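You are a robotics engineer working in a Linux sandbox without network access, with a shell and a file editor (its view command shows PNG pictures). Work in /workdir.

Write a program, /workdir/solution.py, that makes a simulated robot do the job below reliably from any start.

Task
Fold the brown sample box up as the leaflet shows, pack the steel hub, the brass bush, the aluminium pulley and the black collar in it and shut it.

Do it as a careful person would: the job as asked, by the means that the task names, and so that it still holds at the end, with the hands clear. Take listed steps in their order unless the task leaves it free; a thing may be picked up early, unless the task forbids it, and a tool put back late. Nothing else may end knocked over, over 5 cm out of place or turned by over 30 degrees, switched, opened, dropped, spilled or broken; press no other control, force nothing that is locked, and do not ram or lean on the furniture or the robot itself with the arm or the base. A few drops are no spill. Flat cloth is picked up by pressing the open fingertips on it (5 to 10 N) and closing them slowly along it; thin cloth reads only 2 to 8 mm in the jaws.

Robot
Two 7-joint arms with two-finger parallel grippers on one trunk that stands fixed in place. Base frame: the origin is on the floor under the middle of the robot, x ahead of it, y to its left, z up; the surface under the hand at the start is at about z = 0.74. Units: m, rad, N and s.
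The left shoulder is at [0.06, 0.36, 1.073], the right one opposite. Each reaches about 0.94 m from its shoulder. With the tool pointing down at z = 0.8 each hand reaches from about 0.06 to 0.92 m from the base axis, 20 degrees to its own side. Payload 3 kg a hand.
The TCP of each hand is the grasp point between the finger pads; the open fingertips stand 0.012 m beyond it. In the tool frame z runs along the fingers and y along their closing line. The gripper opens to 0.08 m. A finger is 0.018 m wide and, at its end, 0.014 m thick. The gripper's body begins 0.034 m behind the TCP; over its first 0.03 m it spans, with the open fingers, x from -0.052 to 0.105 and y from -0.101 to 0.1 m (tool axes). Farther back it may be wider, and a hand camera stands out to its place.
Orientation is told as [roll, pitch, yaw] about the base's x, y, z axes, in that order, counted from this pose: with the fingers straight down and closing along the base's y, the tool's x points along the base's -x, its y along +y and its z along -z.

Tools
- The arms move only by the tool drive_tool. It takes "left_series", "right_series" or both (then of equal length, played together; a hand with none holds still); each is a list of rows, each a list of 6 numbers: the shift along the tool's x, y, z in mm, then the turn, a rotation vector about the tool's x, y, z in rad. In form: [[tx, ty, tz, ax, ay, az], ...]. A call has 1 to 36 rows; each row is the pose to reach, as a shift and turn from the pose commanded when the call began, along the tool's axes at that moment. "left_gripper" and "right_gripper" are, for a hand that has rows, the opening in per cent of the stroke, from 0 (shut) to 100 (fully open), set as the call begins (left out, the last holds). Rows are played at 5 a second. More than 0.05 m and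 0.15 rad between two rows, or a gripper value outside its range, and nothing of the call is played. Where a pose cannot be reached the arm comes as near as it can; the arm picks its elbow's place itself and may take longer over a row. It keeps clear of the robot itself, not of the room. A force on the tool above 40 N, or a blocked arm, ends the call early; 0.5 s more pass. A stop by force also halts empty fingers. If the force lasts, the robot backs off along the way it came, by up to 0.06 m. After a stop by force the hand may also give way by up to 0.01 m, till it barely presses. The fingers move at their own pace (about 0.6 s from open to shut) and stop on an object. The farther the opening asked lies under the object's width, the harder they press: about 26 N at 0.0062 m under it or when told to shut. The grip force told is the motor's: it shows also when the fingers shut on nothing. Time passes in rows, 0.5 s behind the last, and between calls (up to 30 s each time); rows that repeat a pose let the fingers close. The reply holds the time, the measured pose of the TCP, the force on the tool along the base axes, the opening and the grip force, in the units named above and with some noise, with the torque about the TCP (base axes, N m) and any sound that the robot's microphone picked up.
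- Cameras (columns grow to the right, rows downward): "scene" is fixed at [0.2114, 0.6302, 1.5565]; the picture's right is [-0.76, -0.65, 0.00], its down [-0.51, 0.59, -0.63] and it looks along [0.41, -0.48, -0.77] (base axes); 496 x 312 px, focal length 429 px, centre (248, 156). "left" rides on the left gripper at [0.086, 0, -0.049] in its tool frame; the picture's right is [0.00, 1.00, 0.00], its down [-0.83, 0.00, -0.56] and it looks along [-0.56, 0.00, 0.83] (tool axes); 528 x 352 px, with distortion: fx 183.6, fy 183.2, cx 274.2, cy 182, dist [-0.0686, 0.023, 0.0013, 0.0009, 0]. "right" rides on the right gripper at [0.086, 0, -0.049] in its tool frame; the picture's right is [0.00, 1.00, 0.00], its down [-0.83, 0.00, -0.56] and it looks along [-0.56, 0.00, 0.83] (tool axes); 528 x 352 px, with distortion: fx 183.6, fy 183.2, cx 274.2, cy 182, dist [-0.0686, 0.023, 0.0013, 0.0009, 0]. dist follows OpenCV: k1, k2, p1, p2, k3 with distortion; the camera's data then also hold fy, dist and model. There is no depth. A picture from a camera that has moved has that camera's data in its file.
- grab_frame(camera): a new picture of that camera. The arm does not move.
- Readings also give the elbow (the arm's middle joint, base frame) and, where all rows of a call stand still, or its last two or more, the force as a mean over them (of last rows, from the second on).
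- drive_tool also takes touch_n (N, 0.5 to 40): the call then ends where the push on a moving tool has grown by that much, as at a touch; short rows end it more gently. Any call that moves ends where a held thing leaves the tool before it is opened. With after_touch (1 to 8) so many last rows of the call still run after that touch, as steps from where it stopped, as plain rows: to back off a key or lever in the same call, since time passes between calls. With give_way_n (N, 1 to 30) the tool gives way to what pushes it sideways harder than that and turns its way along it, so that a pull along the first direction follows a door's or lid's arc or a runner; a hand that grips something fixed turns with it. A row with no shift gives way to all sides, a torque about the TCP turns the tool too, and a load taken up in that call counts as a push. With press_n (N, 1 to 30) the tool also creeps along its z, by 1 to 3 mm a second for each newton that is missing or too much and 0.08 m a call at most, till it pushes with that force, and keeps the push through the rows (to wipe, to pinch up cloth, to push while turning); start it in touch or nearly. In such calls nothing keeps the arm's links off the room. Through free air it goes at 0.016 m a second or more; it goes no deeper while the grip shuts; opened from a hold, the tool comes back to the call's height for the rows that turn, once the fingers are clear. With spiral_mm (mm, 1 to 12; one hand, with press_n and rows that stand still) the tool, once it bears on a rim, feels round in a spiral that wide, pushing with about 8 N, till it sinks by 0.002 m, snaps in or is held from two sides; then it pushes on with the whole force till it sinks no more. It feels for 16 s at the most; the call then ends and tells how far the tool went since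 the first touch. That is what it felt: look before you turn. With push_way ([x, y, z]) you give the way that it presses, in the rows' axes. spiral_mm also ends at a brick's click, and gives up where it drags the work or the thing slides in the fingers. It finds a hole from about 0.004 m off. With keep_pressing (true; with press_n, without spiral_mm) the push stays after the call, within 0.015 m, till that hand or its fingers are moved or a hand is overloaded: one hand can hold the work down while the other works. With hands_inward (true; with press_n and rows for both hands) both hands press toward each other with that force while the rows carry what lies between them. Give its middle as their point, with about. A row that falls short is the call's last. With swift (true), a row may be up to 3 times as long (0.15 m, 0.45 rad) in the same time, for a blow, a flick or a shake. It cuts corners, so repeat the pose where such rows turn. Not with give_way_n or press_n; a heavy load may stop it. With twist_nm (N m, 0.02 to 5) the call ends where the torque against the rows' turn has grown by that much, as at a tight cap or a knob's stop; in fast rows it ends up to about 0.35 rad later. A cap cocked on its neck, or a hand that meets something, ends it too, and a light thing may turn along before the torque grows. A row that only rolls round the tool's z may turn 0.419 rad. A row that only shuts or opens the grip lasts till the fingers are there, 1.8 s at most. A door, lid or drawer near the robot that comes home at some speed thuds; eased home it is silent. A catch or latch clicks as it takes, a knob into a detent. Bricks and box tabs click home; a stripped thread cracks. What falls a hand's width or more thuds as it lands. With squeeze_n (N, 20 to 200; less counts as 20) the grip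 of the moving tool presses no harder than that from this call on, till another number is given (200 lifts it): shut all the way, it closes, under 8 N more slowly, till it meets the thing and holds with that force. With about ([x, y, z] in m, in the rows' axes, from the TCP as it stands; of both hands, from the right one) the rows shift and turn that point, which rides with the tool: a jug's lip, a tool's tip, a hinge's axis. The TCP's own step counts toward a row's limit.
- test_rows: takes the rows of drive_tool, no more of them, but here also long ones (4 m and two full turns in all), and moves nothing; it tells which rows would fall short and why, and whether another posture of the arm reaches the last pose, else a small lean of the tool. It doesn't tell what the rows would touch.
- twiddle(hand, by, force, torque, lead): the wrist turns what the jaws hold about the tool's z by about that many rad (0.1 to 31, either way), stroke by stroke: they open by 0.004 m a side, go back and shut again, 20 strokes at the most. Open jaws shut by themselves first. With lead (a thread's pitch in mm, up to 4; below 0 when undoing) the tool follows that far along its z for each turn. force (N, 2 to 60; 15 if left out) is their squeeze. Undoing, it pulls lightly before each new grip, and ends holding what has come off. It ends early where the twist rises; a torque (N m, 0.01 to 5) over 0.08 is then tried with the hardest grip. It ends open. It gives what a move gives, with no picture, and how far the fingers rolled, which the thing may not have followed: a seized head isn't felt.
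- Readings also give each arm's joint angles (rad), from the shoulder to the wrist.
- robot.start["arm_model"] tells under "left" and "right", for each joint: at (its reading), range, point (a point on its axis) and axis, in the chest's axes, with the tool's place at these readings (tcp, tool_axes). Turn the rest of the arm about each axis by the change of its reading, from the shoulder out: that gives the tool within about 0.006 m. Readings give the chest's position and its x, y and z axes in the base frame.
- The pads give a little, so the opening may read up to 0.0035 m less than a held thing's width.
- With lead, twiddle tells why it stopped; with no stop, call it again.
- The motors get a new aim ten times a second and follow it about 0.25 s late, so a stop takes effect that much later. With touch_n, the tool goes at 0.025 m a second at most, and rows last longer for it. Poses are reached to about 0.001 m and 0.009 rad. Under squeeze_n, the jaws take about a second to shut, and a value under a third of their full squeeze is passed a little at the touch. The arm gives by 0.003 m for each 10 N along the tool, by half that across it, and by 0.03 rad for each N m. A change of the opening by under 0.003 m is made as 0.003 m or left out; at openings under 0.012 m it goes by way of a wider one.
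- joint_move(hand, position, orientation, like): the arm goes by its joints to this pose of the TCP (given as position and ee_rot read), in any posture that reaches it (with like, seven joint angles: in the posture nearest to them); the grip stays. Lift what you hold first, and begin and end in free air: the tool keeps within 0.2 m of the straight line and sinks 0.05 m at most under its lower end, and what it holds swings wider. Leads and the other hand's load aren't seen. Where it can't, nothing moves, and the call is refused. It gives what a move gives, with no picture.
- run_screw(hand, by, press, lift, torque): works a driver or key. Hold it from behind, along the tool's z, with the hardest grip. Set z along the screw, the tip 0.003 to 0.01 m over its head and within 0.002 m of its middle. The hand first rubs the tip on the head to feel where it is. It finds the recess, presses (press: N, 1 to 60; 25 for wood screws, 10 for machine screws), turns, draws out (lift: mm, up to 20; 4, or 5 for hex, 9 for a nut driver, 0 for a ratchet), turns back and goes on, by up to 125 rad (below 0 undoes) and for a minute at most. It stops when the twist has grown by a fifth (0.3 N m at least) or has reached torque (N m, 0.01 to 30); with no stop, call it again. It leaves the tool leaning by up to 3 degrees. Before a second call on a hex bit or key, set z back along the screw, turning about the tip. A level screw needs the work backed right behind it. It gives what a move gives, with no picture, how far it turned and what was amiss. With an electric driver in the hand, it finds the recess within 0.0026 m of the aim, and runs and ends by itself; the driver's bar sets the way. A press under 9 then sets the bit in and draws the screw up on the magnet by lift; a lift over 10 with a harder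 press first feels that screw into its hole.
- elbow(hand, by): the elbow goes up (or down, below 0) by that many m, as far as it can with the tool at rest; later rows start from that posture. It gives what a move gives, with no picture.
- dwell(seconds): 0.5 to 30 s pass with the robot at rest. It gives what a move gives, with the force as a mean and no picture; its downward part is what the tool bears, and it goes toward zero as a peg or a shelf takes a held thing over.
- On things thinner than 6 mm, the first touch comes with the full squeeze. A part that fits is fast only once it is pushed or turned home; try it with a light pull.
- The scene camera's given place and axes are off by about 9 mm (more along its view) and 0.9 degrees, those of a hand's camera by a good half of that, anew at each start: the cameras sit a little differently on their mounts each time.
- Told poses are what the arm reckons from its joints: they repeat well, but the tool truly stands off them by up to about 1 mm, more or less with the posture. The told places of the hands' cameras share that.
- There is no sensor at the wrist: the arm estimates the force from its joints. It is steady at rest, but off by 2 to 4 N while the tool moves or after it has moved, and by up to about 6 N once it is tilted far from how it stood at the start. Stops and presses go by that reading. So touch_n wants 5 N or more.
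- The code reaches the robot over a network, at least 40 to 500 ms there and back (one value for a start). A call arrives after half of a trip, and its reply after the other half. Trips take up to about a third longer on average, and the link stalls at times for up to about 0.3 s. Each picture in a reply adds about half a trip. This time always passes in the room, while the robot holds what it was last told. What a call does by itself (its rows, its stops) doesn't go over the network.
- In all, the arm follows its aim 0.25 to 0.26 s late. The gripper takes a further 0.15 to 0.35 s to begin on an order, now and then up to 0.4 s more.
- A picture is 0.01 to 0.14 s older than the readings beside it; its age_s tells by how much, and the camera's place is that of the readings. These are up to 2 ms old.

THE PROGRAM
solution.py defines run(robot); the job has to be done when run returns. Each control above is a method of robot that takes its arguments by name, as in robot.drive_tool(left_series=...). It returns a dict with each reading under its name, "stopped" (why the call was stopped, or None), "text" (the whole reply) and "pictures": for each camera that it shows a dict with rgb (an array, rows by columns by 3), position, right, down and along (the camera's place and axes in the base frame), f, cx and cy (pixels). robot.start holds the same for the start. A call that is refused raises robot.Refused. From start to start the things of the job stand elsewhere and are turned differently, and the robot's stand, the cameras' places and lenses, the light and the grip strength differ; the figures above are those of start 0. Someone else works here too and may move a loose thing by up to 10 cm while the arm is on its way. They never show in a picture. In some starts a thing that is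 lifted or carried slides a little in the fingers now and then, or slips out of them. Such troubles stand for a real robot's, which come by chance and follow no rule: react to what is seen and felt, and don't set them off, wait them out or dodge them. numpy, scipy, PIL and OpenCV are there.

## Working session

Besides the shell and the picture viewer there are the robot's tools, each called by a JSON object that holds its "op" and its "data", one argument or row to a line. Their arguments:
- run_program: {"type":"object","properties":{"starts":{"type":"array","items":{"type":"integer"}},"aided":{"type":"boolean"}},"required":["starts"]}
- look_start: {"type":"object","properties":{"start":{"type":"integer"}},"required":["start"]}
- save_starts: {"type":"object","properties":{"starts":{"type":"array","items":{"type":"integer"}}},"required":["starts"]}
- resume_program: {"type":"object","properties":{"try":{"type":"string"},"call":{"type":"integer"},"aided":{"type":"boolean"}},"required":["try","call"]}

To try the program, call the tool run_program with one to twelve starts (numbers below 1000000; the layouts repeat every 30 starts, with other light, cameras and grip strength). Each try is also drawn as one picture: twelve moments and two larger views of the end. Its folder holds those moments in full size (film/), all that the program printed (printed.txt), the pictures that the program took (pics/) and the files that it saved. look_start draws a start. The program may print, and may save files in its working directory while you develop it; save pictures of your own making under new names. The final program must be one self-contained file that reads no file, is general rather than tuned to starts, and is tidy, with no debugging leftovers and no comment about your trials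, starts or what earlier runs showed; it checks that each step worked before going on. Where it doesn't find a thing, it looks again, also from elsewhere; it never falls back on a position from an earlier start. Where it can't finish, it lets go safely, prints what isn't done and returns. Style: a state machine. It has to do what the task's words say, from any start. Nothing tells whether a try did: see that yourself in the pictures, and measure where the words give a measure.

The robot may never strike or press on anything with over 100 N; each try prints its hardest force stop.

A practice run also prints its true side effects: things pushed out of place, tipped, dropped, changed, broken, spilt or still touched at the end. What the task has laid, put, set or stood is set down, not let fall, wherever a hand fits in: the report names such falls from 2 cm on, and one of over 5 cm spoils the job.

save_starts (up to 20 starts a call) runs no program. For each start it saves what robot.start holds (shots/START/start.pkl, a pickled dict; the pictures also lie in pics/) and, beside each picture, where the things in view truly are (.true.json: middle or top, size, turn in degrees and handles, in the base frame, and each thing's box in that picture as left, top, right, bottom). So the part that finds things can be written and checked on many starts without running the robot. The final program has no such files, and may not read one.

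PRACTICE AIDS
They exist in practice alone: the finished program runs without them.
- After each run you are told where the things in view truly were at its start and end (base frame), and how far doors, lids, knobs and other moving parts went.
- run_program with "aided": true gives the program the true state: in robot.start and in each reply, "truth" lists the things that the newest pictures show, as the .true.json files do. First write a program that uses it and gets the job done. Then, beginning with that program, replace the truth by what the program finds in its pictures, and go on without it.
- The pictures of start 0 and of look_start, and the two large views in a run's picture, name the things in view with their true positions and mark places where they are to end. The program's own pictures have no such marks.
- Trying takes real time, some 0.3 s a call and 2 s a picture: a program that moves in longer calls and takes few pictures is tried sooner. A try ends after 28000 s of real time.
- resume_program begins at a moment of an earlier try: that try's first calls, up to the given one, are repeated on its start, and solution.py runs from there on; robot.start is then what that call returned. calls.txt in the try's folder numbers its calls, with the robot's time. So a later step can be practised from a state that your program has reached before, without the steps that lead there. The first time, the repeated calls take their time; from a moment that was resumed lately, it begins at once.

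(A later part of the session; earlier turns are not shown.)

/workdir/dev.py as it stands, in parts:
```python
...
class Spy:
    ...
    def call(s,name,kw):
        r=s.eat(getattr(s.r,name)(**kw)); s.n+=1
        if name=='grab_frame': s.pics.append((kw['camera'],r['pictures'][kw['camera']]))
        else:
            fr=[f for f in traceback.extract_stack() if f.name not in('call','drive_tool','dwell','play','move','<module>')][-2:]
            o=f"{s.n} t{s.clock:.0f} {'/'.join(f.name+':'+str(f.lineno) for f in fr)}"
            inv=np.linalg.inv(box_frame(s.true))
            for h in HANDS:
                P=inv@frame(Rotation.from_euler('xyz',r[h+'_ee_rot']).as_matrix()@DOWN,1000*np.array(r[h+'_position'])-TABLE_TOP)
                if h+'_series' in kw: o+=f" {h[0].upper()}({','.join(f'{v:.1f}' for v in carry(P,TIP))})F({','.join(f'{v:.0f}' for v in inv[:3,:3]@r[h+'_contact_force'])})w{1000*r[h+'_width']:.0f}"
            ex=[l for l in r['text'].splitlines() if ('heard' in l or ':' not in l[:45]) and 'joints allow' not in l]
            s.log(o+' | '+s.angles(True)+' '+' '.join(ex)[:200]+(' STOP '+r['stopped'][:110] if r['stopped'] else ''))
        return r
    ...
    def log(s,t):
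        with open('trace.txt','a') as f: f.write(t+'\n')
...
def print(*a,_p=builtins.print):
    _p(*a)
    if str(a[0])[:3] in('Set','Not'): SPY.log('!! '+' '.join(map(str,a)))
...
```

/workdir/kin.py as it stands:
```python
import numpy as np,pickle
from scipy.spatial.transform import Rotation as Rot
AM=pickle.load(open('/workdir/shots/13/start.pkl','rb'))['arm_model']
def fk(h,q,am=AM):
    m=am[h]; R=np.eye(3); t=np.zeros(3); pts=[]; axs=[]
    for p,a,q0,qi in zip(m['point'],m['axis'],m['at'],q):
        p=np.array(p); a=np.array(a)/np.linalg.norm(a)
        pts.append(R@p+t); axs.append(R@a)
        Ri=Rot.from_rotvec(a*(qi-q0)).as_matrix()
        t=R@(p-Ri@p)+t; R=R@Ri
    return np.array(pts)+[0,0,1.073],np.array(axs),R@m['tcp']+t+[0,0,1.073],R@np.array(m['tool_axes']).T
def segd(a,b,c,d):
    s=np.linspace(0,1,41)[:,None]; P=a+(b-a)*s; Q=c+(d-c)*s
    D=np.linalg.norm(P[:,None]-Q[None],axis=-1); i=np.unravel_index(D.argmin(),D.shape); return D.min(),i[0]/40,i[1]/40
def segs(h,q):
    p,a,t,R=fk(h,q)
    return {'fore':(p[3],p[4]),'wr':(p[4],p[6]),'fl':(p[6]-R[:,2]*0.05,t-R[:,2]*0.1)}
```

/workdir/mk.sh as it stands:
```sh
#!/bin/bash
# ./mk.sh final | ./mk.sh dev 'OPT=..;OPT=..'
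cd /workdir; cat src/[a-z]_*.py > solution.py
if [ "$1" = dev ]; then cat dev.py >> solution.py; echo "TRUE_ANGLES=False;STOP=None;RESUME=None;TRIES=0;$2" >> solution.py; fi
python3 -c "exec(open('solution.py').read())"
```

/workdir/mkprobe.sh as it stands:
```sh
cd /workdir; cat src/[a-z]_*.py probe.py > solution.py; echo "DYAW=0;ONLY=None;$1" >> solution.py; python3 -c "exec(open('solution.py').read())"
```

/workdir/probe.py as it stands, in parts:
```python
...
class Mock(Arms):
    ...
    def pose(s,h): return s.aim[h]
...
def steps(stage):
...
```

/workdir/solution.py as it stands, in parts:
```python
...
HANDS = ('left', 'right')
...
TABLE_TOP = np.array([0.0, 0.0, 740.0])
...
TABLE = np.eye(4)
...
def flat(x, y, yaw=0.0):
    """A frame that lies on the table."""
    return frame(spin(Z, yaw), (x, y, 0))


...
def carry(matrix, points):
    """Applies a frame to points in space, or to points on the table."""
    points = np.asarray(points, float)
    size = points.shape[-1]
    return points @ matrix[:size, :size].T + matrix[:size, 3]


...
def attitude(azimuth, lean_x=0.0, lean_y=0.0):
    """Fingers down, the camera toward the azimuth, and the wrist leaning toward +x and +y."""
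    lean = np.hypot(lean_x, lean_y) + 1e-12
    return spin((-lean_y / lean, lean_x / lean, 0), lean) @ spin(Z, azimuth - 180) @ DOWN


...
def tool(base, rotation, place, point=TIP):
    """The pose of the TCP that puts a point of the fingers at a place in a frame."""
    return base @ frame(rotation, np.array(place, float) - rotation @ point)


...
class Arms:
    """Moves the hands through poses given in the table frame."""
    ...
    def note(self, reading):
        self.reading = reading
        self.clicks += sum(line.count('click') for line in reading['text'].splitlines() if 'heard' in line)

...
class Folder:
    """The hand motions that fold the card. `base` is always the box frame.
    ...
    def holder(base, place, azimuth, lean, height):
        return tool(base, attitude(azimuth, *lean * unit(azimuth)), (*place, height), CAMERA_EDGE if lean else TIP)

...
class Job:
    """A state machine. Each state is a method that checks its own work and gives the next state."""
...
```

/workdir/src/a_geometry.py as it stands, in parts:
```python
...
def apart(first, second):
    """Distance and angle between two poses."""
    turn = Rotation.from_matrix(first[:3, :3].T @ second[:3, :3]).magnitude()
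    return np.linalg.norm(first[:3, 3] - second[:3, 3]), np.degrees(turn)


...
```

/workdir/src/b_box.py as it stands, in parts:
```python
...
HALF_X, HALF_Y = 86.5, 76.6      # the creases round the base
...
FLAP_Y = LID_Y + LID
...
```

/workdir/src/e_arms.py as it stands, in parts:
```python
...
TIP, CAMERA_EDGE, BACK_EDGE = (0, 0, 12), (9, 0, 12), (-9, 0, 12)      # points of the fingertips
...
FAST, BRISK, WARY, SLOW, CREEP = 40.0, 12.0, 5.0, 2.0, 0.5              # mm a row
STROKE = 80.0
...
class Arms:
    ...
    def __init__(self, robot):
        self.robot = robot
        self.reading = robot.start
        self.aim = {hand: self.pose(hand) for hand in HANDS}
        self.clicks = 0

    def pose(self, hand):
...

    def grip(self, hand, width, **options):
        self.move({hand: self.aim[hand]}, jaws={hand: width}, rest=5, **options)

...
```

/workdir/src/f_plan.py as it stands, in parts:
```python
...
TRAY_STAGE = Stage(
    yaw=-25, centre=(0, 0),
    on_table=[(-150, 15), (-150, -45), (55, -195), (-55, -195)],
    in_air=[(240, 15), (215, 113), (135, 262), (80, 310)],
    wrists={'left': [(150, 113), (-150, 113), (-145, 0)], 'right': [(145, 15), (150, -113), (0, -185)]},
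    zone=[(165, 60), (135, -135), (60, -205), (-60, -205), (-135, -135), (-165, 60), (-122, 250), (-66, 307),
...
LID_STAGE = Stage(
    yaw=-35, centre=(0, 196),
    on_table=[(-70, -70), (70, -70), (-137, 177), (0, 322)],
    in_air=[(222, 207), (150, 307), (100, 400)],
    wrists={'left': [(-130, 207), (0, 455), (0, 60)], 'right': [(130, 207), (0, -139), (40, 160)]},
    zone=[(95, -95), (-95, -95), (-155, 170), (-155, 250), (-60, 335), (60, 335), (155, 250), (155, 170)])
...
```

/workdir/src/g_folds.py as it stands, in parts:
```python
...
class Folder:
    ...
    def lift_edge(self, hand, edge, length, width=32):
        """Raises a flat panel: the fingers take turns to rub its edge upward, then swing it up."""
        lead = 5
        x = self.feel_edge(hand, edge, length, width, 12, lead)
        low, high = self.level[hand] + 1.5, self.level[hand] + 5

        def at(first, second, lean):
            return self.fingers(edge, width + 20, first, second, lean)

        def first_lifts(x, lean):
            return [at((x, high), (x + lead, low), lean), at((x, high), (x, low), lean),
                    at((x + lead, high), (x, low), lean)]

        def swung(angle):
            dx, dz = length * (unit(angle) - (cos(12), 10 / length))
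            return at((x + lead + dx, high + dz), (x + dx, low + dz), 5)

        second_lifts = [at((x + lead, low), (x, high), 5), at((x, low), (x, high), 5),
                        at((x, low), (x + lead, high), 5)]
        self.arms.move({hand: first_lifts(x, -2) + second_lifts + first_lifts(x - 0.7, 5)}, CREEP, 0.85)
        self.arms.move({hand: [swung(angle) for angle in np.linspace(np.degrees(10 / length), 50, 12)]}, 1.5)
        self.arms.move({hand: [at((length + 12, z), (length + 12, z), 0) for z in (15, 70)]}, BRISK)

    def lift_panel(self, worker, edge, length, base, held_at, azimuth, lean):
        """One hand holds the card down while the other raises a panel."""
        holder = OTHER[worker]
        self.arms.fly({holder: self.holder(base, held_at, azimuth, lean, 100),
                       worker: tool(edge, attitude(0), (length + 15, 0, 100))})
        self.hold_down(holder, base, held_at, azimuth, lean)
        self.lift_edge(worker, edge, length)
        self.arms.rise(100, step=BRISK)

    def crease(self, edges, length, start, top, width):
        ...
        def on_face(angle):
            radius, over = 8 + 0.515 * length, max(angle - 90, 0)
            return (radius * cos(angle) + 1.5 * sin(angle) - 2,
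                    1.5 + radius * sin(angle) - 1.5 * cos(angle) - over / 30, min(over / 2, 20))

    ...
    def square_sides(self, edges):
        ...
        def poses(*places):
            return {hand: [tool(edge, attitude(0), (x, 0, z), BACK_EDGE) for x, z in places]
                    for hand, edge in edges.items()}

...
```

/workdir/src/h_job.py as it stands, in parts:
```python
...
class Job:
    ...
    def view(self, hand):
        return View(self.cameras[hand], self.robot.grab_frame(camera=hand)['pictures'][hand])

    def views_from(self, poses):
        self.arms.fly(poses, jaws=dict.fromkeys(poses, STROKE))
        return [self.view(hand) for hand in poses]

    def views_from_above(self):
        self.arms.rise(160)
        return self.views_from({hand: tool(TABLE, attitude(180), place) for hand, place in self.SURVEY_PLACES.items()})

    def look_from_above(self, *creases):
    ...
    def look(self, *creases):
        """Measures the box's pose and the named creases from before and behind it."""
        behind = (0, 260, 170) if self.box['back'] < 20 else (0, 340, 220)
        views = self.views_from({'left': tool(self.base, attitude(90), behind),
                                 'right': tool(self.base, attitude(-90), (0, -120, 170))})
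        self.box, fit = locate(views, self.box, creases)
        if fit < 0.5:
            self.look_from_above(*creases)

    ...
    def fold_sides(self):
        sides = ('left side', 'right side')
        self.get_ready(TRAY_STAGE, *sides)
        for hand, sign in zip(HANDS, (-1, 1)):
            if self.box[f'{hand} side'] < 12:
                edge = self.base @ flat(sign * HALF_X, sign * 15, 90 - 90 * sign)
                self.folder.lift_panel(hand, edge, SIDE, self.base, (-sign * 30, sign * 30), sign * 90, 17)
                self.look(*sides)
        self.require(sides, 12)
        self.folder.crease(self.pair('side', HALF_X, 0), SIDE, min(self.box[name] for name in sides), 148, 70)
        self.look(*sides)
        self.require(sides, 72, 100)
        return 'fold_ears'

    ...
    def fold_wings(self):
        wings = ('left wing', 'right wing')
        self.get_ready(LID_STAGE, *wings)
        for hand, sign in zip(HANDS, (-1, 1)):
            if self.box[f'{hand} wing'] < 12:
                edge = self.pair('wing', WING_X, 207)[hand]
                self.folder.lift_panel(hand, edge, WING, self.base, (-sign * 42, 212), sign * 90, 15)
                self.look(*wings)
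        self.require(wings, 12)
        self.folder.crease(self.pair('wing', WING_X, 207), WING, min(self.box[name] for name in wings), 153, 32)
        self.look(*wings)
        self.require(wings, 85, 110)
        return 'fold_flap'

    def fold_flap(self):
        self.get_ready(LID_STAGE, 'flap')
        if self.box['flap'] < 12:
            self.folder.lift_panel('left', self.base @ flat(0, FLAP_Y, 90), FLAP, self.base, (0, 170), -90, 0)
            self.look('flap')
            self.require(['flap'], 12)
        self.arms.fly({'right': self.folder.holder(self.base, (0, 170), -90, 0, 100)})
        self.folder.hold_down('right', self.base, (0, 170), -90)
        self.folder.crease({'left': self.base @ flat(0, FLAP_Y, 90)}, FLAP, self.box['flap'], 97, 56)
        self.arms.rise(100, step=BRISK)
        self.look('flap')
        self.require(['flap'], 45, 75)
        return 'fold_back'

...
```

```bash
cd /workdir && cut -c1-330 runs/082_start4/probe.txt | head -70
```

```text
## T 490 48 Ls
left hand would fall short: row 10 (row 10: the arm would meet the other arm; short by 0.06 m and 0.087 rad; another posture of the arm reaches the last pose)
   row10 [-151  -16   30] [ 30 -21   5]
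## T 490 48 Rs
every row is in reach
## T 490 48 cs
every row is in reach
## T 490 48 Ef
every row is in reach
## T 490 48 Eb
left hand would fall short: row 6, 7, 8, 9, 10 (row 6: the arm would meet the other arm; short by 0.008 m and 0.681 rad; another posture of the arm reaches the last pose)
   row6 [110 113  90] [   0 -115  100]
## T 490 48 F
every row is in reach
## T 490 48 lock
every row is in reach
## T 600 10 Ls
left hand would fall short: row 10 (row 10: the arm would meet the other arm; short by 0.06 m and 0.087 rad; another posture of the arm reaches the last pose)
   row10 [-151  -16   30] [ 30 -21   5]
## T 600 10 Rs
every row is in reach
## T 600 10 cs
every row is in reach
## T 600 10 Ef
every row is in reach
## T 600 10 Eb
left hand would fall short: row 6, 7, 8, 9, 10, 11, 12, 13, 14, 15, 16, 17, 18, 19, 20, 21, 22, 23, 24, 25, 26, 27, 28, 29, 30, 31, 32, 33, 34, 35, 36 (row 6: joint 7 at its end (1 is at the shoulder); short by 0.008 m and 0.716 rad; another posture of the arm reaches the last pose)
   row6 [110 113  90] [   0 -115  100]
## T 600 10 F
left hand would fall short: row 9 (row 9: the arm would meet the other arm; short by 0.004 m and 0.0 rad; another posture of the arm reaches the last pose)
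   row9 [-95   0  36] [95  0 36]
## T 600 10 lock
every row is in reach
## L 520 45 Lw
left hand would fall short: row 11 (row 11: the arm would meet the other arm; short by 0.058 m and 0.087 rad; another posture of the arm reaches the last pose)
   row11 [-137  206   30] [ 42 221   4]
## L 520 45 Rw
every row is in reach
## L 520 45 cw
every row is in reach
## L 520 45 Fl
every row is in reach
## L 520 45 cf
right hand would fall short: row 5, 6, 7, 8, 9 (row 5: the arm would meet the other arm; short by 0.037 m and 0.0 rad; another posture of the arm reaches the last pose)
   row5 [  0 260 170] [  0 170 100]
## L 520 45 B
every row is in reach
## L 520 45 shut
every row is in reach
```

```bash
cd /workdir && cat src/[a-z]_*.py kin.py > solution.py && cat >> solution.py <<'E'
np.set_printoptions(precision=2,suppress=True,linewidth=200)
LOG=[]
def run(robot):
    A=Arms(robot); b=flat(490,48,-25); inv=np.linalg.inv(b); am=robot.start['arm_model']
    def show(t):
        o=t; P={}
        for h in HANDS:
            q=A.reading[h+'_joint angles']; p,a,tc,R=fk(h,q,am); P[h]=carry(inv,1000*np.vstack([p[3],p[4],p[6],tc-R[:,2]*0.1034])-TABLE_TOP)
            o+=f" {h[0]} q{np.array(q)} el{P[h][0].round().astype(int)} wr{P[h][1].round().astype(int)} j7{P[h][2].round().astype(int)}"
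        D=np.linalg.norm(P['left'][1:,None]-P['right'][None,1:],axis=-1).round().astype(int)
        ex=[l[-75:] for l in A.reading['text'].splitlines() if 'short by' in l]
        print(o,D.tolist(),ex,A.reading['clock'])
    def fly(g):
        try: A.fly(g)
        except Setback as e: pass
    def up():
        for h in HANDS: A.note(robot.elbow(hand=h,by=0.3))
    for raise_ in (0,1):
        fly({h:tool(TABLE,attitude(180),p) for h,p in Job.SURVEY_PLACES.items()})
        fly({'left':tool(b,attitude(90),(0,260,170)),'right':tool(b,attitude(-90),(0,-120,170))}); show('look')
        if raise_: up(); show('up')
        fly({'right':Folder.holder(b,(30,-30),-90,17,70)}); show('holder')
        if raise_: up(); show('up')
        fly({'left':tool(b,attitude(180),(-220,-15,70))})
        if raise_: up()
        show('far')
        fly({'left':tool(b,attitude(180),(-60,-15,70))}); show('near')
        fly({'left':tool(b,attitude(180),(-220,-15,70))})
E
```

```text
(no output)
```

{"op": "run_program", "data": {
  "starts": [4],
  "aided": true
}}

```text
start 4: the program ran to its end; ended at 46 s after 20 calls; force stops 2, the hardest at 67 N; side effects: none; picture: runs/083_start4/film.png
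truly, at the start (base frame, m): brown sample box middle [0.51, 0.124, 0.741], turned -28.0 degrees; steel hub middle [0.645, -0.054, 0.75], turned 148.0 degrees; brown sample box inside top [0.511, 0.126, 0.743], turned -28.0 degrees; brass bush middle [0.529, -0.131, 0.75], turned -128.0 degrees; aluminium pulley middle [0.455, -0.132, 0.75], turned -108.0 degrees; black collar middle [0.297, -0.079, 0.748], turned 157.0 degrees; brown sample box lid middle [0.602, 0.298, 0.741], turned to 0.0 degrees (shut 90.0, open 0.0); brown sample box back wall middle [0.557, 0.213, 0.741], turned to -0.0 degrees (shut 90.0, open 0.0); brown sample box right lid wing middle [0.692, 0.254, 0.741], turned to 0.0 degrees (shut 90.0, open 0.0); brown sample box right back ear middle [0.655, 0.161, 0.741], turned to 0.0 degrees (shut 90.0, open 0.0); brown sample box left lid wing middle [0.514, 0.347, 0.741], turned to 0.0 degrees (shut 90.0, open 0.0); brown sample box lid flap middle [0.644, 0.378, 0.741], turned to 0.0 degrees (shut 90.0, open 0.0); brown sample box left back ear middle [0.459, 0.264, 0.741], turned to 0.0 degrees (shut 90.0, open 0.0); brown sample box right side middle [0.608, 0.072, 0.741], turned to 0.0 degrees (shut 90.0, open 0.0); brown sample box left side middle [0.412, 0.176, 0.741], turned to 0.0 degrees (shut 90.0, open 0.0); leaflet middle [0.852, 0.084, 0.873], turned -88.0 degrees
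truly, at the end (base frame, m): brown sample box middle [0.51, 0.124, 0.741], turned -28.0 degrees; steel hub middle [0.645, -0.054, 0.75], turned 148.0 degrees; brown sample box inside top [0.511, 0.126, 0.743], turned -28.0 degrees; brass bush middle [0.529, -0.131, 0.75], turned -128.0 degrees; black collar middle [0.297, -0.079, 0.748], turned 157.0 degrees; brown sample box right front ear middle [0.56, -0.018, 0.741], turned to -0.0 degrees (shut 90.0, open 0.0); brown sample box front wall middle [0.463, 0.035, 0.741], turned to -0.0 degrees (shut 90.0, open 0.0); brown sample box wall top middle [0.45, 0.011, 0.741], turned to -0.0 degrees (shut 90.0, open 0.0); brown sample box inner wall middle [0.438, -0.013, 0.741], turned to 0.0 degrees (shut 90.0, open 0.0); brown sample box left front ear middle [0.365, 0.085, 0.741], turned to -0.0 degrees (shut 90.0, open 0.0); brown sample box right side middle [0.608, 0.072, 0.741], turned to 0.0 degrees (shut 90.0, open 0.0); brown sample box left side middle [0.412, 0.176, 0.741], turned to 0.0 degrees (shut 90.0, open 0.0); brown sample box right back ear middle [0.655, 0.161, 0.741], turned to 0.0 degrees (shut 90.0, open 0.0); brown sample box back wall middle [0.557, 0.213, 0.741], turned to -0.0 degrees (shut 90.0, open 0.0); brown sample box left back ear middle [0.459, 0.264, 0.741], turned to 0.0 degrees (shut 90.0, open 0.0); brown sample box right lid wing middle [0.692, 0.254, 0.741], turned to 0.0 degrees (shut 90.0, open 0.0)
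truly, parts that move: brown sample box lid turns from 90 (shut) to 0 (open) degrees: 0 at the start, 0 to 0 on the way, 0 at the end; brown sample box back wall turns from 90 (shut) to 0 (open) degrees: -0 at the start, -0 to -0 on the way, -0 at the end; brown sample box right lid wing turns from 90 (shut) to 0 (open) degrees: 0 at the start, 0 to 0 on the way, 0 at the end; brown sample box right back ear turns from 90 (shut) to 0 (open) degrees: 0 at the start, 0 to 0 on the way, 0 at the end; brown sample box left lid wing turns from 90 (shut) to 0 (open) degrees: 0 at the start, 0 to 0 on the way, 0 at the end; brown sample box lid flap turns from 90 (shut) to 0 (open) degrees: 0 at the start, 0 to 0 on the way, 0 at the end; brown sample box left back ear turns from 90 (shut) to 0 (open) degrees: 0 at the start, 0 to 0 on the way, 0 at the end; brown sample box right side turns from 90 (shut) to 0 (open) degrees: 0 at the start, 0 to 0 on the way, 0 at the end
wr[ -38 -199  389] j7[   0 -120  282] [[432, 376, 375], [472, 379, 379], [472, 379, 379]] [] 7.3
holder l q[ 0.29  0.2  -0.15  2.23  0.04  0.71 -1.9 ] el[-381  134  626] wr[-83 231 389] j7[  1 259 283] r q[ 0.37  0.48  0.3   2.27  0.03  0.15 -0.55] el[ -85 -379  577] wr[ -15 -158  260] j7[ 30 -55 180] [[415, 372, 371], [418, 331, 331], [418, 333, 332]] [] 9.1
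far l q[ 0.63 -0.01  0.17  2.95  0.    0.2   0.37] el[-447   72  650] wr[-302   16  289] j7[-220  -15  182] r q[ 0.37  0.48  0.3   2.27  0.03  0.15 -0.55] el[ -85 -379  577] wr[ -16 -157  260] j7[ 30 -54 180] [[335, 356, 355], [261, 252, 252], [260, 252, 252]] [] 13.2
near l q[ 0.39  0.22  0.27  2.61 -0.24  0.29  0.43] el[-374   85  624] wr[-184   23  285] j7[-101  -15  181] r q[ 0.3   0.5   0.33  2.25  0.05  0.17 -0.58] el[ -74 -384  574] wr[   3 -159  261] j7[ 52 -58 179] [[262, 271, 270], [194, 159, 159], [193, 159, 160]] [] 15.5
look l q[ 0.28  0.21 -0.14  2.23  0.04  0.72 -1.9 ] el[-380  135  626] wr[-83 232 389] j7[  0 260 281] r q[ 0.33  0.05  0.33  2.44 -0.04  0.65 -0.44] el[-169 -467  645] wr[ -38 -199  388] j7[   0 -120  282] [[434, 377, 376], [474, 380, 380], [473, 380, 380]] [] 27.9
up l q[ 0.29  0.2  -0.14  2.23  0.04  0.72 -1.9 ] el[-381  134  626] wr[-83 231 389] j7[  0 259 282] r q[ 0.33  0.05  0.33  2.44 -0.04  0.65 -0.44] el[-169 -467  645] wr[ -38 -199  388] j7[   0 -120  282] [[433, 377, 376], [472, 379, 379], [472, 379, 379]] [] 30.2
holder l q[ 0.29  0.2  -0.14  2.23  0.04  0.72 -1.9 ] el[-381  134  626] wr[-83 231 389] j7[  0 259 282] r q[ 0.33  0.49  0.33  2.27 -0.04  0.15 -0.49] el[ -80 -382  576] wr[ -10 -160  259] j7[ 31 -55 179] [[419, 373, 372], [420, 332, 332], [420, 333, 333]] [] 32.1
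up l q[ 0.29  0.2  -0.14  2.23  0.04  0.72 -1.89] el[-381  134  626] wr[-83 231 389] j7[  0 259 282] r q[ 0.33  0.49  0.33  2.27 -0.04  0.15 -0.49] el[ -80 -381  576] wr[ -11 -159  259] j7[ 30 -54 179] [[418, 372, 371], [420, 331, 331], [420, 332, 332]] [] 34.4
far l q[ 0.63 -0.01  0.18  2.96  0.03  0.2   0.34] el[-449   72  650] wr[-303   15  290] j7[-220  -15  183] r q[ 0.33  0.49  0.33  2.27 -0.04  0.15 -0.49] el[ -80 -381  576] wr[ -11 -159  259] j7[ 30 -54 179] [[342, 358, 357], [266, 254, 254], [265, 254, 254]] [] 40.8
near l q[ 0.52  0.22  0.16  2.62 -0.17  0.28  0.37] el[-375   75  624] wr[-188   16  284] j7[-103  -18  180] r q[ 0.27  0.5   0.36  2.24 -0.02  0.18 -0.53] el[ -68 -387  572] wr[   7 -160  261] j7[ 52 -57 180] [[264, 272, 271], [197, 160, 160], [196, 160, 160]] [] 42.9
```

```bash
cd /workdir && python3 - <<'E'
s=open('solution.py').read(); i=s.index("    for raise_ in (0,1):")
s=s[:i]+'''    print([np.array(am[h]['range']) .round(2).tolist() for h in HANDS][:1])
    def test(g):
        ser={}
        for h in g:
            sh=np.linalg.inv(A.aim[h])@np.array([g[h]]); ser[h+'_series']=np.hstack([sh[:,:3,3],Rotation.from_matrix(sh[:,:3,:3]).as_rotvec()]).tolist()
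        t=robot.test_rows(**ser)['text']; m=re.search(r'short by ([\\d.]+)',t); return m.group(1) if m else '-'
    import re
    fly({h:tool(TABLE,attitude(180),p) for h,p in Job.SURVEY_PLACES.items()})
    fly({'left':tool(b,attitude(90),(0,260,170)),'right':tool(b,attitude(-90),(0,-120,170))})
    fly({'right':Folder.holder(b,(30,-30),-90,17,100),'left':tool(b,attitude(180),(-150,0,100))}); show('both')
    fly({'left':tool(b,attitude(180),(-240,0,100))}); fly({'right':Folder.holder(b,(30,-30),-90,17,35)}); show('down')
    for z in (35,70,105,140,175):
        for y in (-80,-15,50):
            print(z,y,[test({'left':tool(b,attitude(az),(x,y,z))}) for az in (180,155) for x in (-170,-150,-130,-110,-90)])
'''
open('solution.py','w').write(s)
E
```

```text
(no output)
```

{"op": "run_program", "data": {
  "starts": [4],
  "aided": true
}}

```text
start 4: the program ran to its end; ended at 72 s after 155 calls; force stops 0; side effects: none; picture: runs/084_start4/film.png
truly, at the start (base frame, m): brown sample box middle [0.51, 0.124, 0.741], turned -28.0 degrees; steel hub middle [0.645, -0.054, 0.75], turned 148.0 degrees; brown sample box inside top [0.511, 0.126, 0.743], turned -28.0 degrees; brass bush middle [0.529, -0.131, 0.75], turned -128.0 degrees; aluminium pulley middle [0.455, -0.132, 0.75], turned -108.0 degrees; black collar middle [0.297, -0.079, 0.748], turned 157.0 degrees; brown sample box lid middle [0.602, 0.298, 0.741], turned to 0.0 degrees (shut 90.0, open 0.0); brown sample box back wall middle [0.557, 0.213, 0.741], turned to -0.0 degrees (shut 90.0, open 0.0); brown sample box right lid wing middle [0.692, 0.254, 0.741], turned to 0.0 degrees (shut 90.0, open 0.0); brown sample box right back ear middle [0.655, 0.161,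 0.741], turned to 0.0 degrees (shut 90.0, open 0.0); brown sample box left lid wing middle [0.514, 0.347, 0.741], turned to 0.0 degrees (shut 90.0, open 0.0); brown sample box lid flap middle [0.644, 0.378, 0.741], turned to 0.0 degrees (shut 90.0, open 0.0); brown sample box left back ear middle [0.459, 0.264, 0.741], turned to 0.0 degrees (shut 90.0, open 0.0); brown sample box right side middle [0.608, 0.072, 0.741], turned to 0.0 degrees (shut 90.0, open 0.0); brown sample box left side middle [0.412, 0.176, 0.741], turned to 0.0 degrees (shut 90.0, open 0.0); leaflet middle [0.852, 0.084, 0.873], turned -88.0 degrees
truly, at the end (base frame, m): brown sample box middle [0.51, 0.124, 0.741], turned -28.0 degrees; steel hub middle [0.645, -0.054, 0.75], turned 148.0 degrees; brown sample box inside top [0.511, 0.126, 0.743], turned -28.0 degrees; brass bush middle [0.529, -0.131, 0.75], turned -128.0 degrees; black collar middle [0.297, -0.079, 0.748], turned 157.0 degrees; brown sample box front wall middle [0.463, 0.035, 0.741], turned to -0.0 degrees (shut 90.0, open 0.0); brown sample box wall top middle [0.45, 0.011, 0.741], turned to -0.0 degrees (shut 90.0, open 0.0); brown sample box right front ear middle [0.56, -0.018, 0.741], turned to -0.0 degrees (shut 90.0, open 0.0); brown sample box inner wall middle [0.438, -0.013, 0.741], turned to 0.0 degrees (shut 90.0, open 0.0); brown sample box right side middle [0.608, 0.072, 0.741], turned to 0.0 degrees (shut 90.0, open 0.0); brown sample box left front ear middle [0.365, 0.085, 0.741], turned to -0.0 degrees (shut 90.0, open 0.0); brown sample box left side middle [0.412, 0.176, 0.741], turned to 0.0 degrees (shut 90.0, open 0.0); brown sample box back wall middle [0.557, 0.213, 0.741], turned to -0.0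 degrees (shut 90.0, open 0.0); brown sample box right back ear middle [0.655, 0.161, 0.741], turned to 0.0 degrees (shut 90.0, open 0.0); brown sample box left back ear middle [0.459, 0.264, 0.741], turned to 0.0 degrees (shut 90.0, open 0.0); brown sample box lid middle [0.602, 0.298, 0.741], turned to 0.0 degrees (shut 90.0, open 0.0)
truly, parts that move: brown sample box lid turns from 90 (shut) to 0 (open) degrees: 0 at the start, 0 to 0 on the way, 0 at the end; brown sample box back wall turns from 90 (shut) to 0 (open) degrees: -0 at the start, -0 to -0 on the way, -0 at the end; brown sample box right lid wing turns from 90 (shut) to 0 (open) degrees: 0 at the start, 0 to 0 on the way, 0 at the end; brown sample box right back ear turns from 90 (shut) to 0 (open) degrees: 0 at the start, 0 to 0 on the way, 0 at the end; brown sample box left lid wing turns from 90 (shut) to 0 (open) degrees: 0 at the start, 0 to 0 on the way, 0 at the end; brown sample box lid flap turns from 90 (shut) to 0 (open) degrees: 0 at the start, 0 to 0 on the way, 0 at the end; brown sample box left back ear turns from 90 (shut) to 0 (open) degrees: 0 at the start, 0 to 0 on the way, 0 at the end; brown sample box right side turns from 90 (shut) to 0 (open) degrees: 0 at the start, 0 to 0 on the way, 0 at the end
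[[[-2.86, 2.86], [-1.73, 1.73], [-2.86, 2.86], [0.1, 3.04], [-2.86, 2.86], [-0.58, 3.12], [-3.65, 2.08]]]
both l q[ 0.64  0.01  0.07  2.77 -0.    0.37  0.27] el[-440   79  648] wr[-234   23  319] j7[-150    0  211] r q[ 0.36  0.4   0.32  2.29  0.08  0.21 -0.57] el[ -99 -394  593] wr[ -18 -156  291] j7[ 30 -54 211] [[282, 295, 294], [220, 187, 188], [218, 188, 188]] [] 11.3
down l q[ 0.46 -0.22  0.4   3.03  0.27  0.32  0.16] el[-516   68  658] wr[-326   15  318] j7[-240    0  211] r q[ 0.4   0.57  0.27  2.25  0.04  0.09 -0.56] el[ -75 -360  556] wr[ -17 -157  225] j7[ 30 -54 144] [[366, 403, 401], [273, 283, 283], [273, 284, 284]] [] 14.9
35 -80 ['0.006', '0.027', '0.045', '0.061', '0.078', '0.006', '0.027', '0.045', '0.061', '0.077']
35 -15 ['-', '-', '-', '-', '-', '-', '-', '-', '-', '-']
35 50 ['-', '-', '-', '-', '-', '-', '-', '-', '-', '-']
70 -80 ['0.006', '0.026', '0.042', '0.058', '0.074', '0.008', '0.026', '0.042', '0.057', '0.073']
70 -15 ['-', '-', '-', '0.027', '0.049', '-', '-', '-', '-', '0.006']
70 50 ['-', '-', '-', '-', '-', '-', '-', '-', '-', '-']
105 -80 ['0.006', '0.025', '0.041', '0.057', '0.074', '0.007', '0.025', '0.041', '0.056', '0.072']
105 -15 ['-', '-', '0.023', '0.042', '0.061', '-', '-', '-', '0.01', '0.034']
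105 50 ['-', '-', '-', '-', '-', '-', '-', '-', '-', '-']
140 -80 ['0.018', '0.032', '0.047', '0.063', '0.082', '0.017', '0.037', '0.052', '0.067', '0.082']
140 -15 ['-', '0.008', '0.027', '0.047', '0.066', '-', '-', '-', '0.011', '0.037']
140 50 ['-', '-', '-', '-', '-', '-', '-', '-', '-', '-']
175 -80 ['0.02', '0.037', '0.053', '0.069', '0.087', '0.019', '0.043', '0.058', '0.074', '0.09']
175 -15 ['-', '0.011', '0.033', '0.053', '0.074', '-', '-', '-', '0.012', '0.038']
175 50 ['-', '-', '-', '-', '-', '-', '-', '-', '-', '-']
```

```bash
cd /workdir && python3 - <<'E'
s=open('solution.py').read(); i=s.index("    print([np.array(am[h]['range'])")
s=s[:i].replace("am=robot.start['arm_model']","am=AM")+'''    show('start')
    fly({'left':tool(b,attitude(90),(0,260,170)),'right':tool(b,attitude(-90),(0,-120,170))}); show('look')
    fly({'right':Folder.holder(b,(30,-30),-90,17,100),'left':tool(b,attitude(180),(-150,-15,100))}); show('both')
    fly({'left':tool(b,attitude(90),(0,260,170)),'right':tool(b,attitude(-90),(0,-120,170))}); up(); show('up')
    fly({'right':Folder.holder(b,(30,-30),-90,17,100),'left':tool(b,attitude(180),(-150,-15,100))}); show('both')
'''
open('solution.py','w').write(s)
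E
```

```text
(no output)
```

{"op": "resume_program", "data": {
  "try": "081_start4",
  "call": 124,
  "aided": true
}}

```text
start 4: the program ran to its end; ended at 275 s after 12 calls; force stops 0; side effects: none; picture: runs/085_start4/film.png
truly, at the start (base frame, m): brown sample box middle [0.51, 0.124, 0.741], turned -28.0 degrees; steel hub middle [0.645, -0.054, 0.75], turned 148.0 degrees; brown sample box inside top [0.511, 0.126, 0.743], turned -28.0 degrees; brass bush middle [0.529, -0.131, 0.75], turned -128.0 degrees; aluminium pulley middle [0.455, -0.132, 0.75], turned -108.0 degrees; black collar middle [0.297, -0.079, 0.748], turned 157.0 degrees; brown sample box lid middle [0.602, 0.298, 0.741], turned to 0.0 degrees (shut 90.0, open 0.0); brown sample box back wall middle [0.557, 0.213, 0.741], turned to -0.0 degrees (shut 90.0, open 0.0); brown sample box right lid wing middle [0.692, 0.254, 0.741], turned to 0.0 degrees (shut 90.0, open 0.0); brown sample box right back ear middle [0.655, 0.161, 0.741], turned to 0.0 degrees (shut 90.0, open 0.0); brown sample box left lid wing middle [0.514, 0.347, 0.741], turned to 0.0 degrees (shut 90.0, open 0.0); brown sample box lid flap middle [0.644, 0.378, 0.741], turned to 0.0 degrees (shut 90.0, open 0.0); brown sample box left back ear middle [0.459, 0.264, 0.741], turned to 0.0 degrees (shut 90.0, open 0.0); brown sample box right side middle [0.608, 0.072, 0.741], turned to 0.0 degrees (shut 90.0, open 0.0); brown sample box left side middle [0.412, 0.176, 0.741], turned to 0.0 degrees (shut 90.0, open 0.0); leaflet middle [0.852, 0.084, 0.873], turned -88.0 degrees
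truly, at the end (base frame, m): brown sample box middle [0.491, 0.05, 0.742], turned -25.0 degrees; steel hub middle [0.681, -0.079, 0.75], turned 127.0 degrees; brown sample box inside top [0.492, 0.052, 0.743], turned -25.0 degrees; brass bush middle [0.596, -0.163, 0.75], turned -129.0 degrees; aluminium pulley middle [0.536, -0.214, 0.75], turned -88.0 degrees; black collar middle [0.324, -0.223, 0.748], turned 157.0 degrees; brown sample box left side middle [0.391, 0.098, 0.742], turned to 0.0 degrees (shut 90.0, open 0.0); brown sample box left back ear middle [0.435, 0.188, 0.742], turned to 0.0 degrees (shut 90.0, open 0.0); brown sample box front wall middle [0.448, -0.041, 0.742], turned to 0.0 degrees (shut 90.0, open 0.0); brown sample box right side middle [0.591, 0.003, 0.742], turned to 0.0 degrees (shut 90.0, open 0.0); brown sample box wall top middle [0.436, -0.065, 0.742], turned to 0.0 degrees (shut 90.0, open 0.0); brown sample box right front ear middle [0.547, -0.09, 0.742], turned to 0.0 degrees (shut 90.0, open 0.0); brown sample box inner wall middle [0.425, -0.09, 0.742], turned to 0.0 degrees (shut 90.0, open 0.0); brown sample box back wall middle [0.535, 0.141, 0.742], turned to -0.0 degrees (shut 90.0, open 0.0); brown sample box right back ear middle [0.634, 0.093, 0.742], turned to 0.0 degrees (shut 90.0, open 0.0); brown sample box left front ear middle [0.348, 0.005, 0.742], turned to 0.0 degrees (shut 90.0, open 0.0)
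truly, parts that move: brown sample box lid turns from 90 (shut) to 0 (open) degrees: 0 at the start, 0 to 0 on the way, 0 at the end; brown sample box back wall turns from 90 (shut) to 0 (open) degrees: -0 at the start, -0 to -0 on the way, -0 at the end; brown sample box right lid wing turns from 90 (shut) to 0 (open) degrees: 0 at the start, 0 to 0 on the way, 0 at the end; brown sample box right back ear turns from 90 (shut) to 0 (open) degrees: 0 at the start, 0 to 0 on the way, 0 at the end; brown sample box left lid wing turns from 90 (shut) to 0 (open) degrees: 0 at the start, 0 to 0 on the way, 0 at the end; brown sample box lid flap turns from 90 (shut) to 0 (open) degrees: 0 at the start, 0 to 0 on the way, 0 at the end; brown sample box left back ear turns from 90 (shut) to 0 (open) degrees: 0 at the start, 0 to 0 on the way, 0 at the end; brown sample box right side turns from 90 (shut) to 0 (open) degrees: 0 at the start, 0 to 0 on the way, 0 at the end
start l q[-0.8  -0.92  0.71  2.28  0.55  1.63 -0.29] el[-540 -119  574] wr[-228   99  668] j7[-162  158  562] r q[-1.91  0.7   2.55  2.26 -0.37  1.5   0.79] el[-156 -698  619] wr[   3 -342  669] j7[  32 -259  562] [[498, 456, 455], [537, 460, 460], [537, 460, 460]] [] 251.5
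look l q[-0.81  0.35  0.96  2.21 -0.42  0.77 -1.57] el[-408  224  613] wr[-88 260 389] j7[  0 261 282] r q[-1.24 -0.13  1.92  2.44  0.21  0.66 -0.62] el[-210 -447  642] wr[ -51 -193  389] j7[   0 -121  282] [[455, 405, 405], [469, 382, 382], [468, 382, 382]] [] 256.1
both l q[-0.52  0.02  1.07  2.69 -0.04  0.44 -0.23] el[-437   96  648] wr[-200   64  336] j7[-113   51  229] r q[-1.76 -0.5   2.49  2.2   1.04  0.44 -1.24] el[-220 -337  580] wr[ -53 -114  303] j7[ 29 -55 209] [[233, 288, 287], [191, 179, 179], [189, 179, 180]] ['1 (row 1: the arm would meet the other arm; short by 0.019 m and 0.087 rad)'] 262.6
up l q[-0.66  0.29  0.81  2.22 -0.31  0.74 -1.65] el[-402  204  619] wr[-88 254 389] j7[  0 261 281] r q[-1.18 -0.17  1.87  2.44  0.26  0.67 -0.65] el[-220 -441  640] wr[ -54 -189  389] j7[  -1 -119  282] [[444, 398, 397], [466, 380, 380], [465, 380, 380]] [] 268.2
both l q[-0.36  0.01  0.92  2.69 -0.02  0.44 -0.24] el[-437   94  648] wr[-201   63  336] j7[-113   52  230] r q[-1.74 -0.5   2.47  2.2   1.06  0.45 -1.24] el[-224 -336  578] wr[ -54 -112  304] j7[ 30 -54 210] [[231, 288, 287], [190, 179, 179], [188, 179, 179]] [' 1 (row 1: the arm would meet the other arm; short by 0.02 m and 0.087 rad)'] 274.8
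```

```bash
cd /workdir && python3 - <<'E'
def sub(f,a,b,n=1):
    s=open(f).read(); assert a in s,(f,a); open(f,'w').write(s.replace(a,b,n))
g='src/g_folds.py'; h='src/h_job.py'; e='src/e_arms.py'
sub(e,'''        self.clicks = 0
''','''        self.postures = {}
        self.clicks = 0
''')
sub(e,'''    def grip(self''','''    def untwist(self, hand):
        """Gives an arm back the posture in which it first came to this pose, if its joints have wandered."""
        angles = self.reading[f'{hand}_joint angles']
        usual = self.postures.setdefault(hand, angles)
        if np.abs(np.subtract(angles, usual)).max() > 0.3:
            try:
                self.note(self.robot.joint_move(hand=hand, position=self.reading[f'{hand}_position'],
                                                orientation=self.reading[f'{hand}_ee_rot'], like=usual))
            except self.robot.Refused as refusal:
                print(f'The {hand} arm keeps its posture: {refusal}')
            self.aim[hand] = self.pose(hand)

    def is_twisted(self):
        """Whether an elbow has swung out so far that the arms may get in each other's way."""
        return any(abs(self.reading[f'{hand}_joint angles'][2]) > 0.9 for hand in HANDS)

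    def grip(self''')
sub(h,'''        return self.views_from({hand: tool(TABLE, attitude(180), place) for hand, place in self.SURVEY_PLACES.items()})
''','''        self.arms.fly({hand: tool(TABLE, attitude(180), place) for hand, place in self.SURVEY_PLACES.items()},
                      jaws=dict.fromkeys(HANDS, STROKE))
        for hand in HANDS:
            self.arms.untwist(hand)
        return [self.view(hand) for hand in HANDS]
''')
sub(h,'''        behind = (0, 260, 170) if''','''        if self.arms.is_twisted():
            self.views_from_above()
        behind = (0, 260, 170) if''')
sub(g,'''        self.arms.fly({holder: self.holder(base, held_at, azimuth, lean, 100),
                       worker: tool(edge, attitude(0), (length + 15, 0, 100))})
''','''        for height in (100, 45):
            self.arms.fly({holder: self.holder(base, held_at, azimuth, lean, height),
                           worker: tool(edge, attitude(0), (length + 25, 0, height))})
''')
sub(g,"for z in (15, 70)]}, BRISK)","for z in (15, 45)]}, BRISK)")
sub(h,"self.base @ flat(sign * HALF_X, sign * 15, 90 - 90 * sign)","self.base @ flat(sign * HALF_X, 0, 90 - 90 * sign)")
sub(h,"(-sign * 30, sign * 30), sign * 90, 17)","(-sign * 40, sign * 30), sign * 90, 17)")
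sub(h,'''        self.arms.fly({'right': self.folder.holder(self.base, (0, 170), -90, 0, 100)})
''','''        self.arms.fly({'right': self.folder.holder(self.base, (0, 170), -90, 0, 100),
                       'left': tool(self.base, attitude(90), (0, FLAP_Y + 65, 100))})
''')
d='dev.py'
sub(d,"""            s.log(o+' | '""","""            if any('short by' in l for l in ex) or name=='joint_move': ex=[l[-90:] for l in ex]+[str(np.round(r[h+'_joint angles'],1)) for h in HANDS]
            s.log(o+' | '""")
p=open('probe.py').read(); i=p.index("def run(robot):")
p=p[:i]+'''def run(robot):
    A=Arms(robot); A.fly({h:tool(TABLE,attitude(180),p) for h,p in Job.SURVEY_PLACES.items()})
    for stage,x,y,*dy in PLACES:
        st=TRAY_STAGE if stage=='T' else LID_STAGE; b=flat(x,y,st.yaw+sum(dy))@flat(*-st.centre); out=[]
        def look(A,name=''): A.fly({'left':tool(b,attitude(90),(0,340,220) if name=='shut' else (0,260,170)),'right':tool(b,attitude(-90),(0,-120,170))})
        A.fly({h:tool(TABLE,attitude(180),p) for h,p in Job.SURVEY_PLACES.items()}); [A.untwist(h) for h in HANDS]
        for name,f in steps(stage).items():
            if ONLY and name not in ONLY: continue
            M=Mock(A.aim); look(M,name); f(Folder(M),b)
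            for th in (3,6,10,15,22,30,40,55):
                rows=[A.aim]
                for k,r in enumerate(M.rec):
                    if max(d+1.2*a for d,a in (apart(r[h],rows[-1][h]) for h in HANDS))>th: rows.append(r)
                if len(rows)<=37: break
            res='ok'
            for m in (0,10,20):
                ser={}
                for h in HANDS:
                    P=np.array([r[h] for r in rows[1:37]])
                    if h=='left':
                        d=np.array([r['right'][:3,3] for r in rows[1:37]])-P[:,:3,3]; d[:,2]=0; P[:,:3,3]+=m*d/np.linalg.norm(d,axis=1,keepdims=True)
                    sh=np.linalg.inv(A.aim[h])@P; ser[h+'_series']=np.hstack([sh[:,:3,3],Rotation.from_matrix(sh[:,:3,:3]).as_rotvec()]).tolist()
                try: t=robot.test_rows(**ser)['text']
                except robot.Refused as e: res='REF'; break
                q=re.search(r'(left|right) hand would.*?\\(row (\\d+): (.*?); short by ([\\d.]+) m and ([\\d.]+)',t)
                if q:
                    k=int(q.group(2)); res=f"{m}"+(f"[{q.group(1)[0]} {q.group(3).replace('the arm would ','')[:9]} {1000*float(q.group(4)):.0f}/{57*float(q.group(5)):.0f} "+'|'.join(','.join(f'{v:.0f}' for v in carry(np.linalg.inv(b)@rows[k][h],TIP)) for h in HANDS)+']' if m==0 else ''); break
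            out.append(f"{name}:{res}")
        with open('probe.txt','a') as fo: fo.write(f"{stage} {x} {y} {dy} "+' '.join(out)+'\\n')
'''
open('probe.py','w').write(p)
E
./mkprobe.sh 'PLACES=[("T",x,y) for x,y in((440,48),(490,48),(540,48),(540,0),(590,48),(590,0),(630,56))]+[("L",x,y) for x,y in((490,60),(540,45),(590,45),(640,40),(680,-10),(560,-50),(620,-110))]'
```

```text
(no output)
```

{"op": "run_program", "data": {
  "starts": [4],
  "aided": true
}}

```text
start 4: the program ran to its end; ended at 116 s after 261 calls; force stops 0; side effects: none; picture: runs/086_start4/film.png
truly, at the start (base frame, m): brown sample box middle [0.51, 0.124, 0.741], turned -28.0 degrees; steel hub middle [0.645, -0.054, 0.75], turned 148.0 degrees; brown sample box inside top [0.511, 0.126, 0.743], turned -28.0 degrees; brass bush middle [0.529, -0.131, 0.75], turned -128.0 degrees; aluminium pulley middle [0.455, -0.132, 0.75], turned -108.0 degrees; black collar middle [0.297, -0.079, 0.748], turned 157.0 degrees; brown sample box lid middle [0.602, 0.298, 0.741], turned to 0.0 degrees (shut 90.0, open 0.0); brown sample box back wall middle [0.557, 0.213, 0.741], turned to -0.0 degrees (shut 90.0, open 0.0); brown sample box right lid wing middle [0.692, 0.254, 0.741], turned to 0.0 degrees (shut 90.0, open 0.0); brown sample box right back ear middle [0.655, 0.161, 0.741], turned to 0.0 degrees (shut 90.0, open 0.0); brown sample box left lid wing middle [0.514, 0.347, 0.741], turned to 0.0 degrees (shut 90.0, open 0.0); brown sample box lid flap middle [0.644, 0.378, 0.741], turned to 0.0 degrees (shut 90.0, open 0.0); brown sample box left back ear middle [0.459, 0.264, 0.741], turned to 0.0 degrees (shut 90.0, open 0.0); brown sample box right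 side middle [0.608, 0.072, 0.741], turned to 0.0 degrees (shut 90.0, open 0.0); brown sample box left side middle [0.412, 0.176, 0.741], turned to 0.0 degrees (shut 90.0, open 0.0); leaflet middle [0.852, 0.084, 0.873], turned -88.0 degrees
truly, at the end (base frame, m): brown sample box middle [0.51, 0.124, 0.741], turned -28.0 degrees; steel hub middle [0.645, -0.054, 0.75], turned 148.0 degrees; brown sample box inside top [0.511, 0.126, 0.743], turned -28.0 degrees; brass bush middle [0.529, -0.131, 0.75], turned -128.0 degrees; aluminium pulley middle [0.455, -0.132, 0.75], turned -108.0 degrees; black collar middle [0.297, -0.079, 0.748], turned 157.0 degrees
truly, parts that move: brown sample box lid turns from 90 (shut) to 0 (open) degrees: 0 at the start, 0 to 0 on the way, 0 at the end; brown sample box back wall turns from 90 (shut) to 0 (open) degrees: -0 at the start, -0 to -0 on the way, -0 at the end; brown sample box right lid wing turns from 90 (shut) to 0 (open) degrees: 0 at the start, 0 to 0 on the way, 0 at the end; brown sample box right back ear turns from 90 (shut) to 0 (open) degrees: 0 at the start, 0 to 0 on the way, 0 at the end; brown sample box left lid wing turns from 90 (shut) to 0 (open) degrees: 0 at the start, 0 to 0 on the way, 0 at the end; brown sample box lid flap turns from 90 (shut) to 0 (open) degrees: 0 at the start, 0 to 0 on the way, 0 at the end; brown sample box left back ear turns from 90 (shut) to 0 (open) degrees: 0 at the start, 0 to 0 on the way, 0 at the end; brown sample box right side turns from 90 (shut) to 0 (open) degrees: 0 at the start, 0 to 0 on the way, 0 at the end
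```

```bash
cd /workdir && cat runs/086_start4/probe.txt
```

```text
T 440 48 [] Ls:ok Rs:ok cs:ok Ef:ok Eb:0[l meet the  8/39 110,113,90|0,-115,100] F:ok lock:20
T 490 48 [] Ls:ok Rs:ok cs:20 Ef:ok Eb:0[l meet the  8/39 110,113,90|0,-115,100] F:20 lock:20
T 540 48 [] Ls:ok Rs:ok cs:ok Ef:ok Eb:0[l meet the  8/40 110,113,90|0,-115,100] F:ok lock:20
T 540 0 [] Ls:20 Rs:ok cs:ok Ef:ok Eb:0[l meet the  8/40 110,113,90|0,-115,100] F:20 lock:ok
T 590 48 [] Ls:ok Rs:ok cs:20 Ef:ok Eb:0[l meet the  8/40 110,113,90|0,-115,100] F:20 lock:20
T 590 0 [] Ls:20 Rs:ok cs:0[l meet the  6/1 -94,-0,34|94,-0,34] Ef:ok Eb:0[l joint 7 a 8/41 110,113,90|0,-115,100] F:0[l meet the  7/0 -95,0,36|95,-0,36] lock:ok
T 630 56 [] Ls:ok Rs:0[r the arm i 2/5 -40,21,5|143,-0,2] cs:10 Ef:ok Eb:0[l joint 7 a 8/41 110,113,90|0,-115,100] F:0[l meet the  5/0 -95,-0,36|95,0,36] lock:20
L 490 60 [] Lw:ok Rw:ok cw:ok Fl:ok cf:20 B:ok shut:0[r joint 4 a 4/0 -0,47,125|0,-139,107]
L 540 45 [] Lw:10 Rw:ok cw:20 Fl:ok cf:20 B:ok shut:ok
L 590 45 [] Lw:10 Rw:ok cw:20 Fl:ok cf:20 B:ok shut:ok
L 640 40 [] Lw:0[l meet the  6/2 -131,206,-2|42,221,4] Rw:ok cw:10 Fl:ok cf:20 B:ok shut:ok
L 680 -10 [] Lw:0[l meet the  49/25 -97,225,123|42,221,102] Rw:0[r the arm i 3/5 -42,203,4|129,207,2] cw:0[l meet the  8/4 -96,207,29|96,207,29] Fl:20 cf:0[l meet the  4/0 0,277,29|0,170,2] B:ok shut:ok
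L 560 -50 [] Lw:ok Rw:ok cw:0[l meet the  3/4 -88,207,29|88,207,29] Fl:ok cf:20 B:ok shut:20
L 620 -110 [] Lw:0[l meet the  5/2 -49,242,147|42,221,102] Rw:0[l meet the  47/0 -42,203,47|146,207,45] cw:0[l meet the  8/0 -96,207,29|96,207,29] Fl:20 cf:0[l meet the  13/0 0,281,29|-0,170,2] B:ok shut:20
```

```bash
cd /workdir && python3 - <<'E'
def sub(f,a,b,n=1):
    s=open(f).read(); assert a in s,(f,a); open(f,'w').write(s.replace(a,b,n))
g='src/g_folds.py'; h='src/h_job.py'; e='src/e_arms.py'
sub(g,"- over / 30, min(over / 2, 20))","- over / 30, min(12 + over / 2, 20))")
sub(g,"[tool(edge, attitude(0), (x, 0, z), BACK_EDGE) for x, z in places]\n                    for hand","[tool(edge, attitude(0, 15), (x, 0, z), BACK_EDGE) for x, z in places]\n                    for hand")
sub(h,"sign * 90, 17)","sign * 90, 19)")
sub(h,"sign * 90, 15)","sign * 90, 19)")
E
./mk.sh dev 'TRUE_ANGLES=True;TRIES=2'
```

```text
(no output)
```

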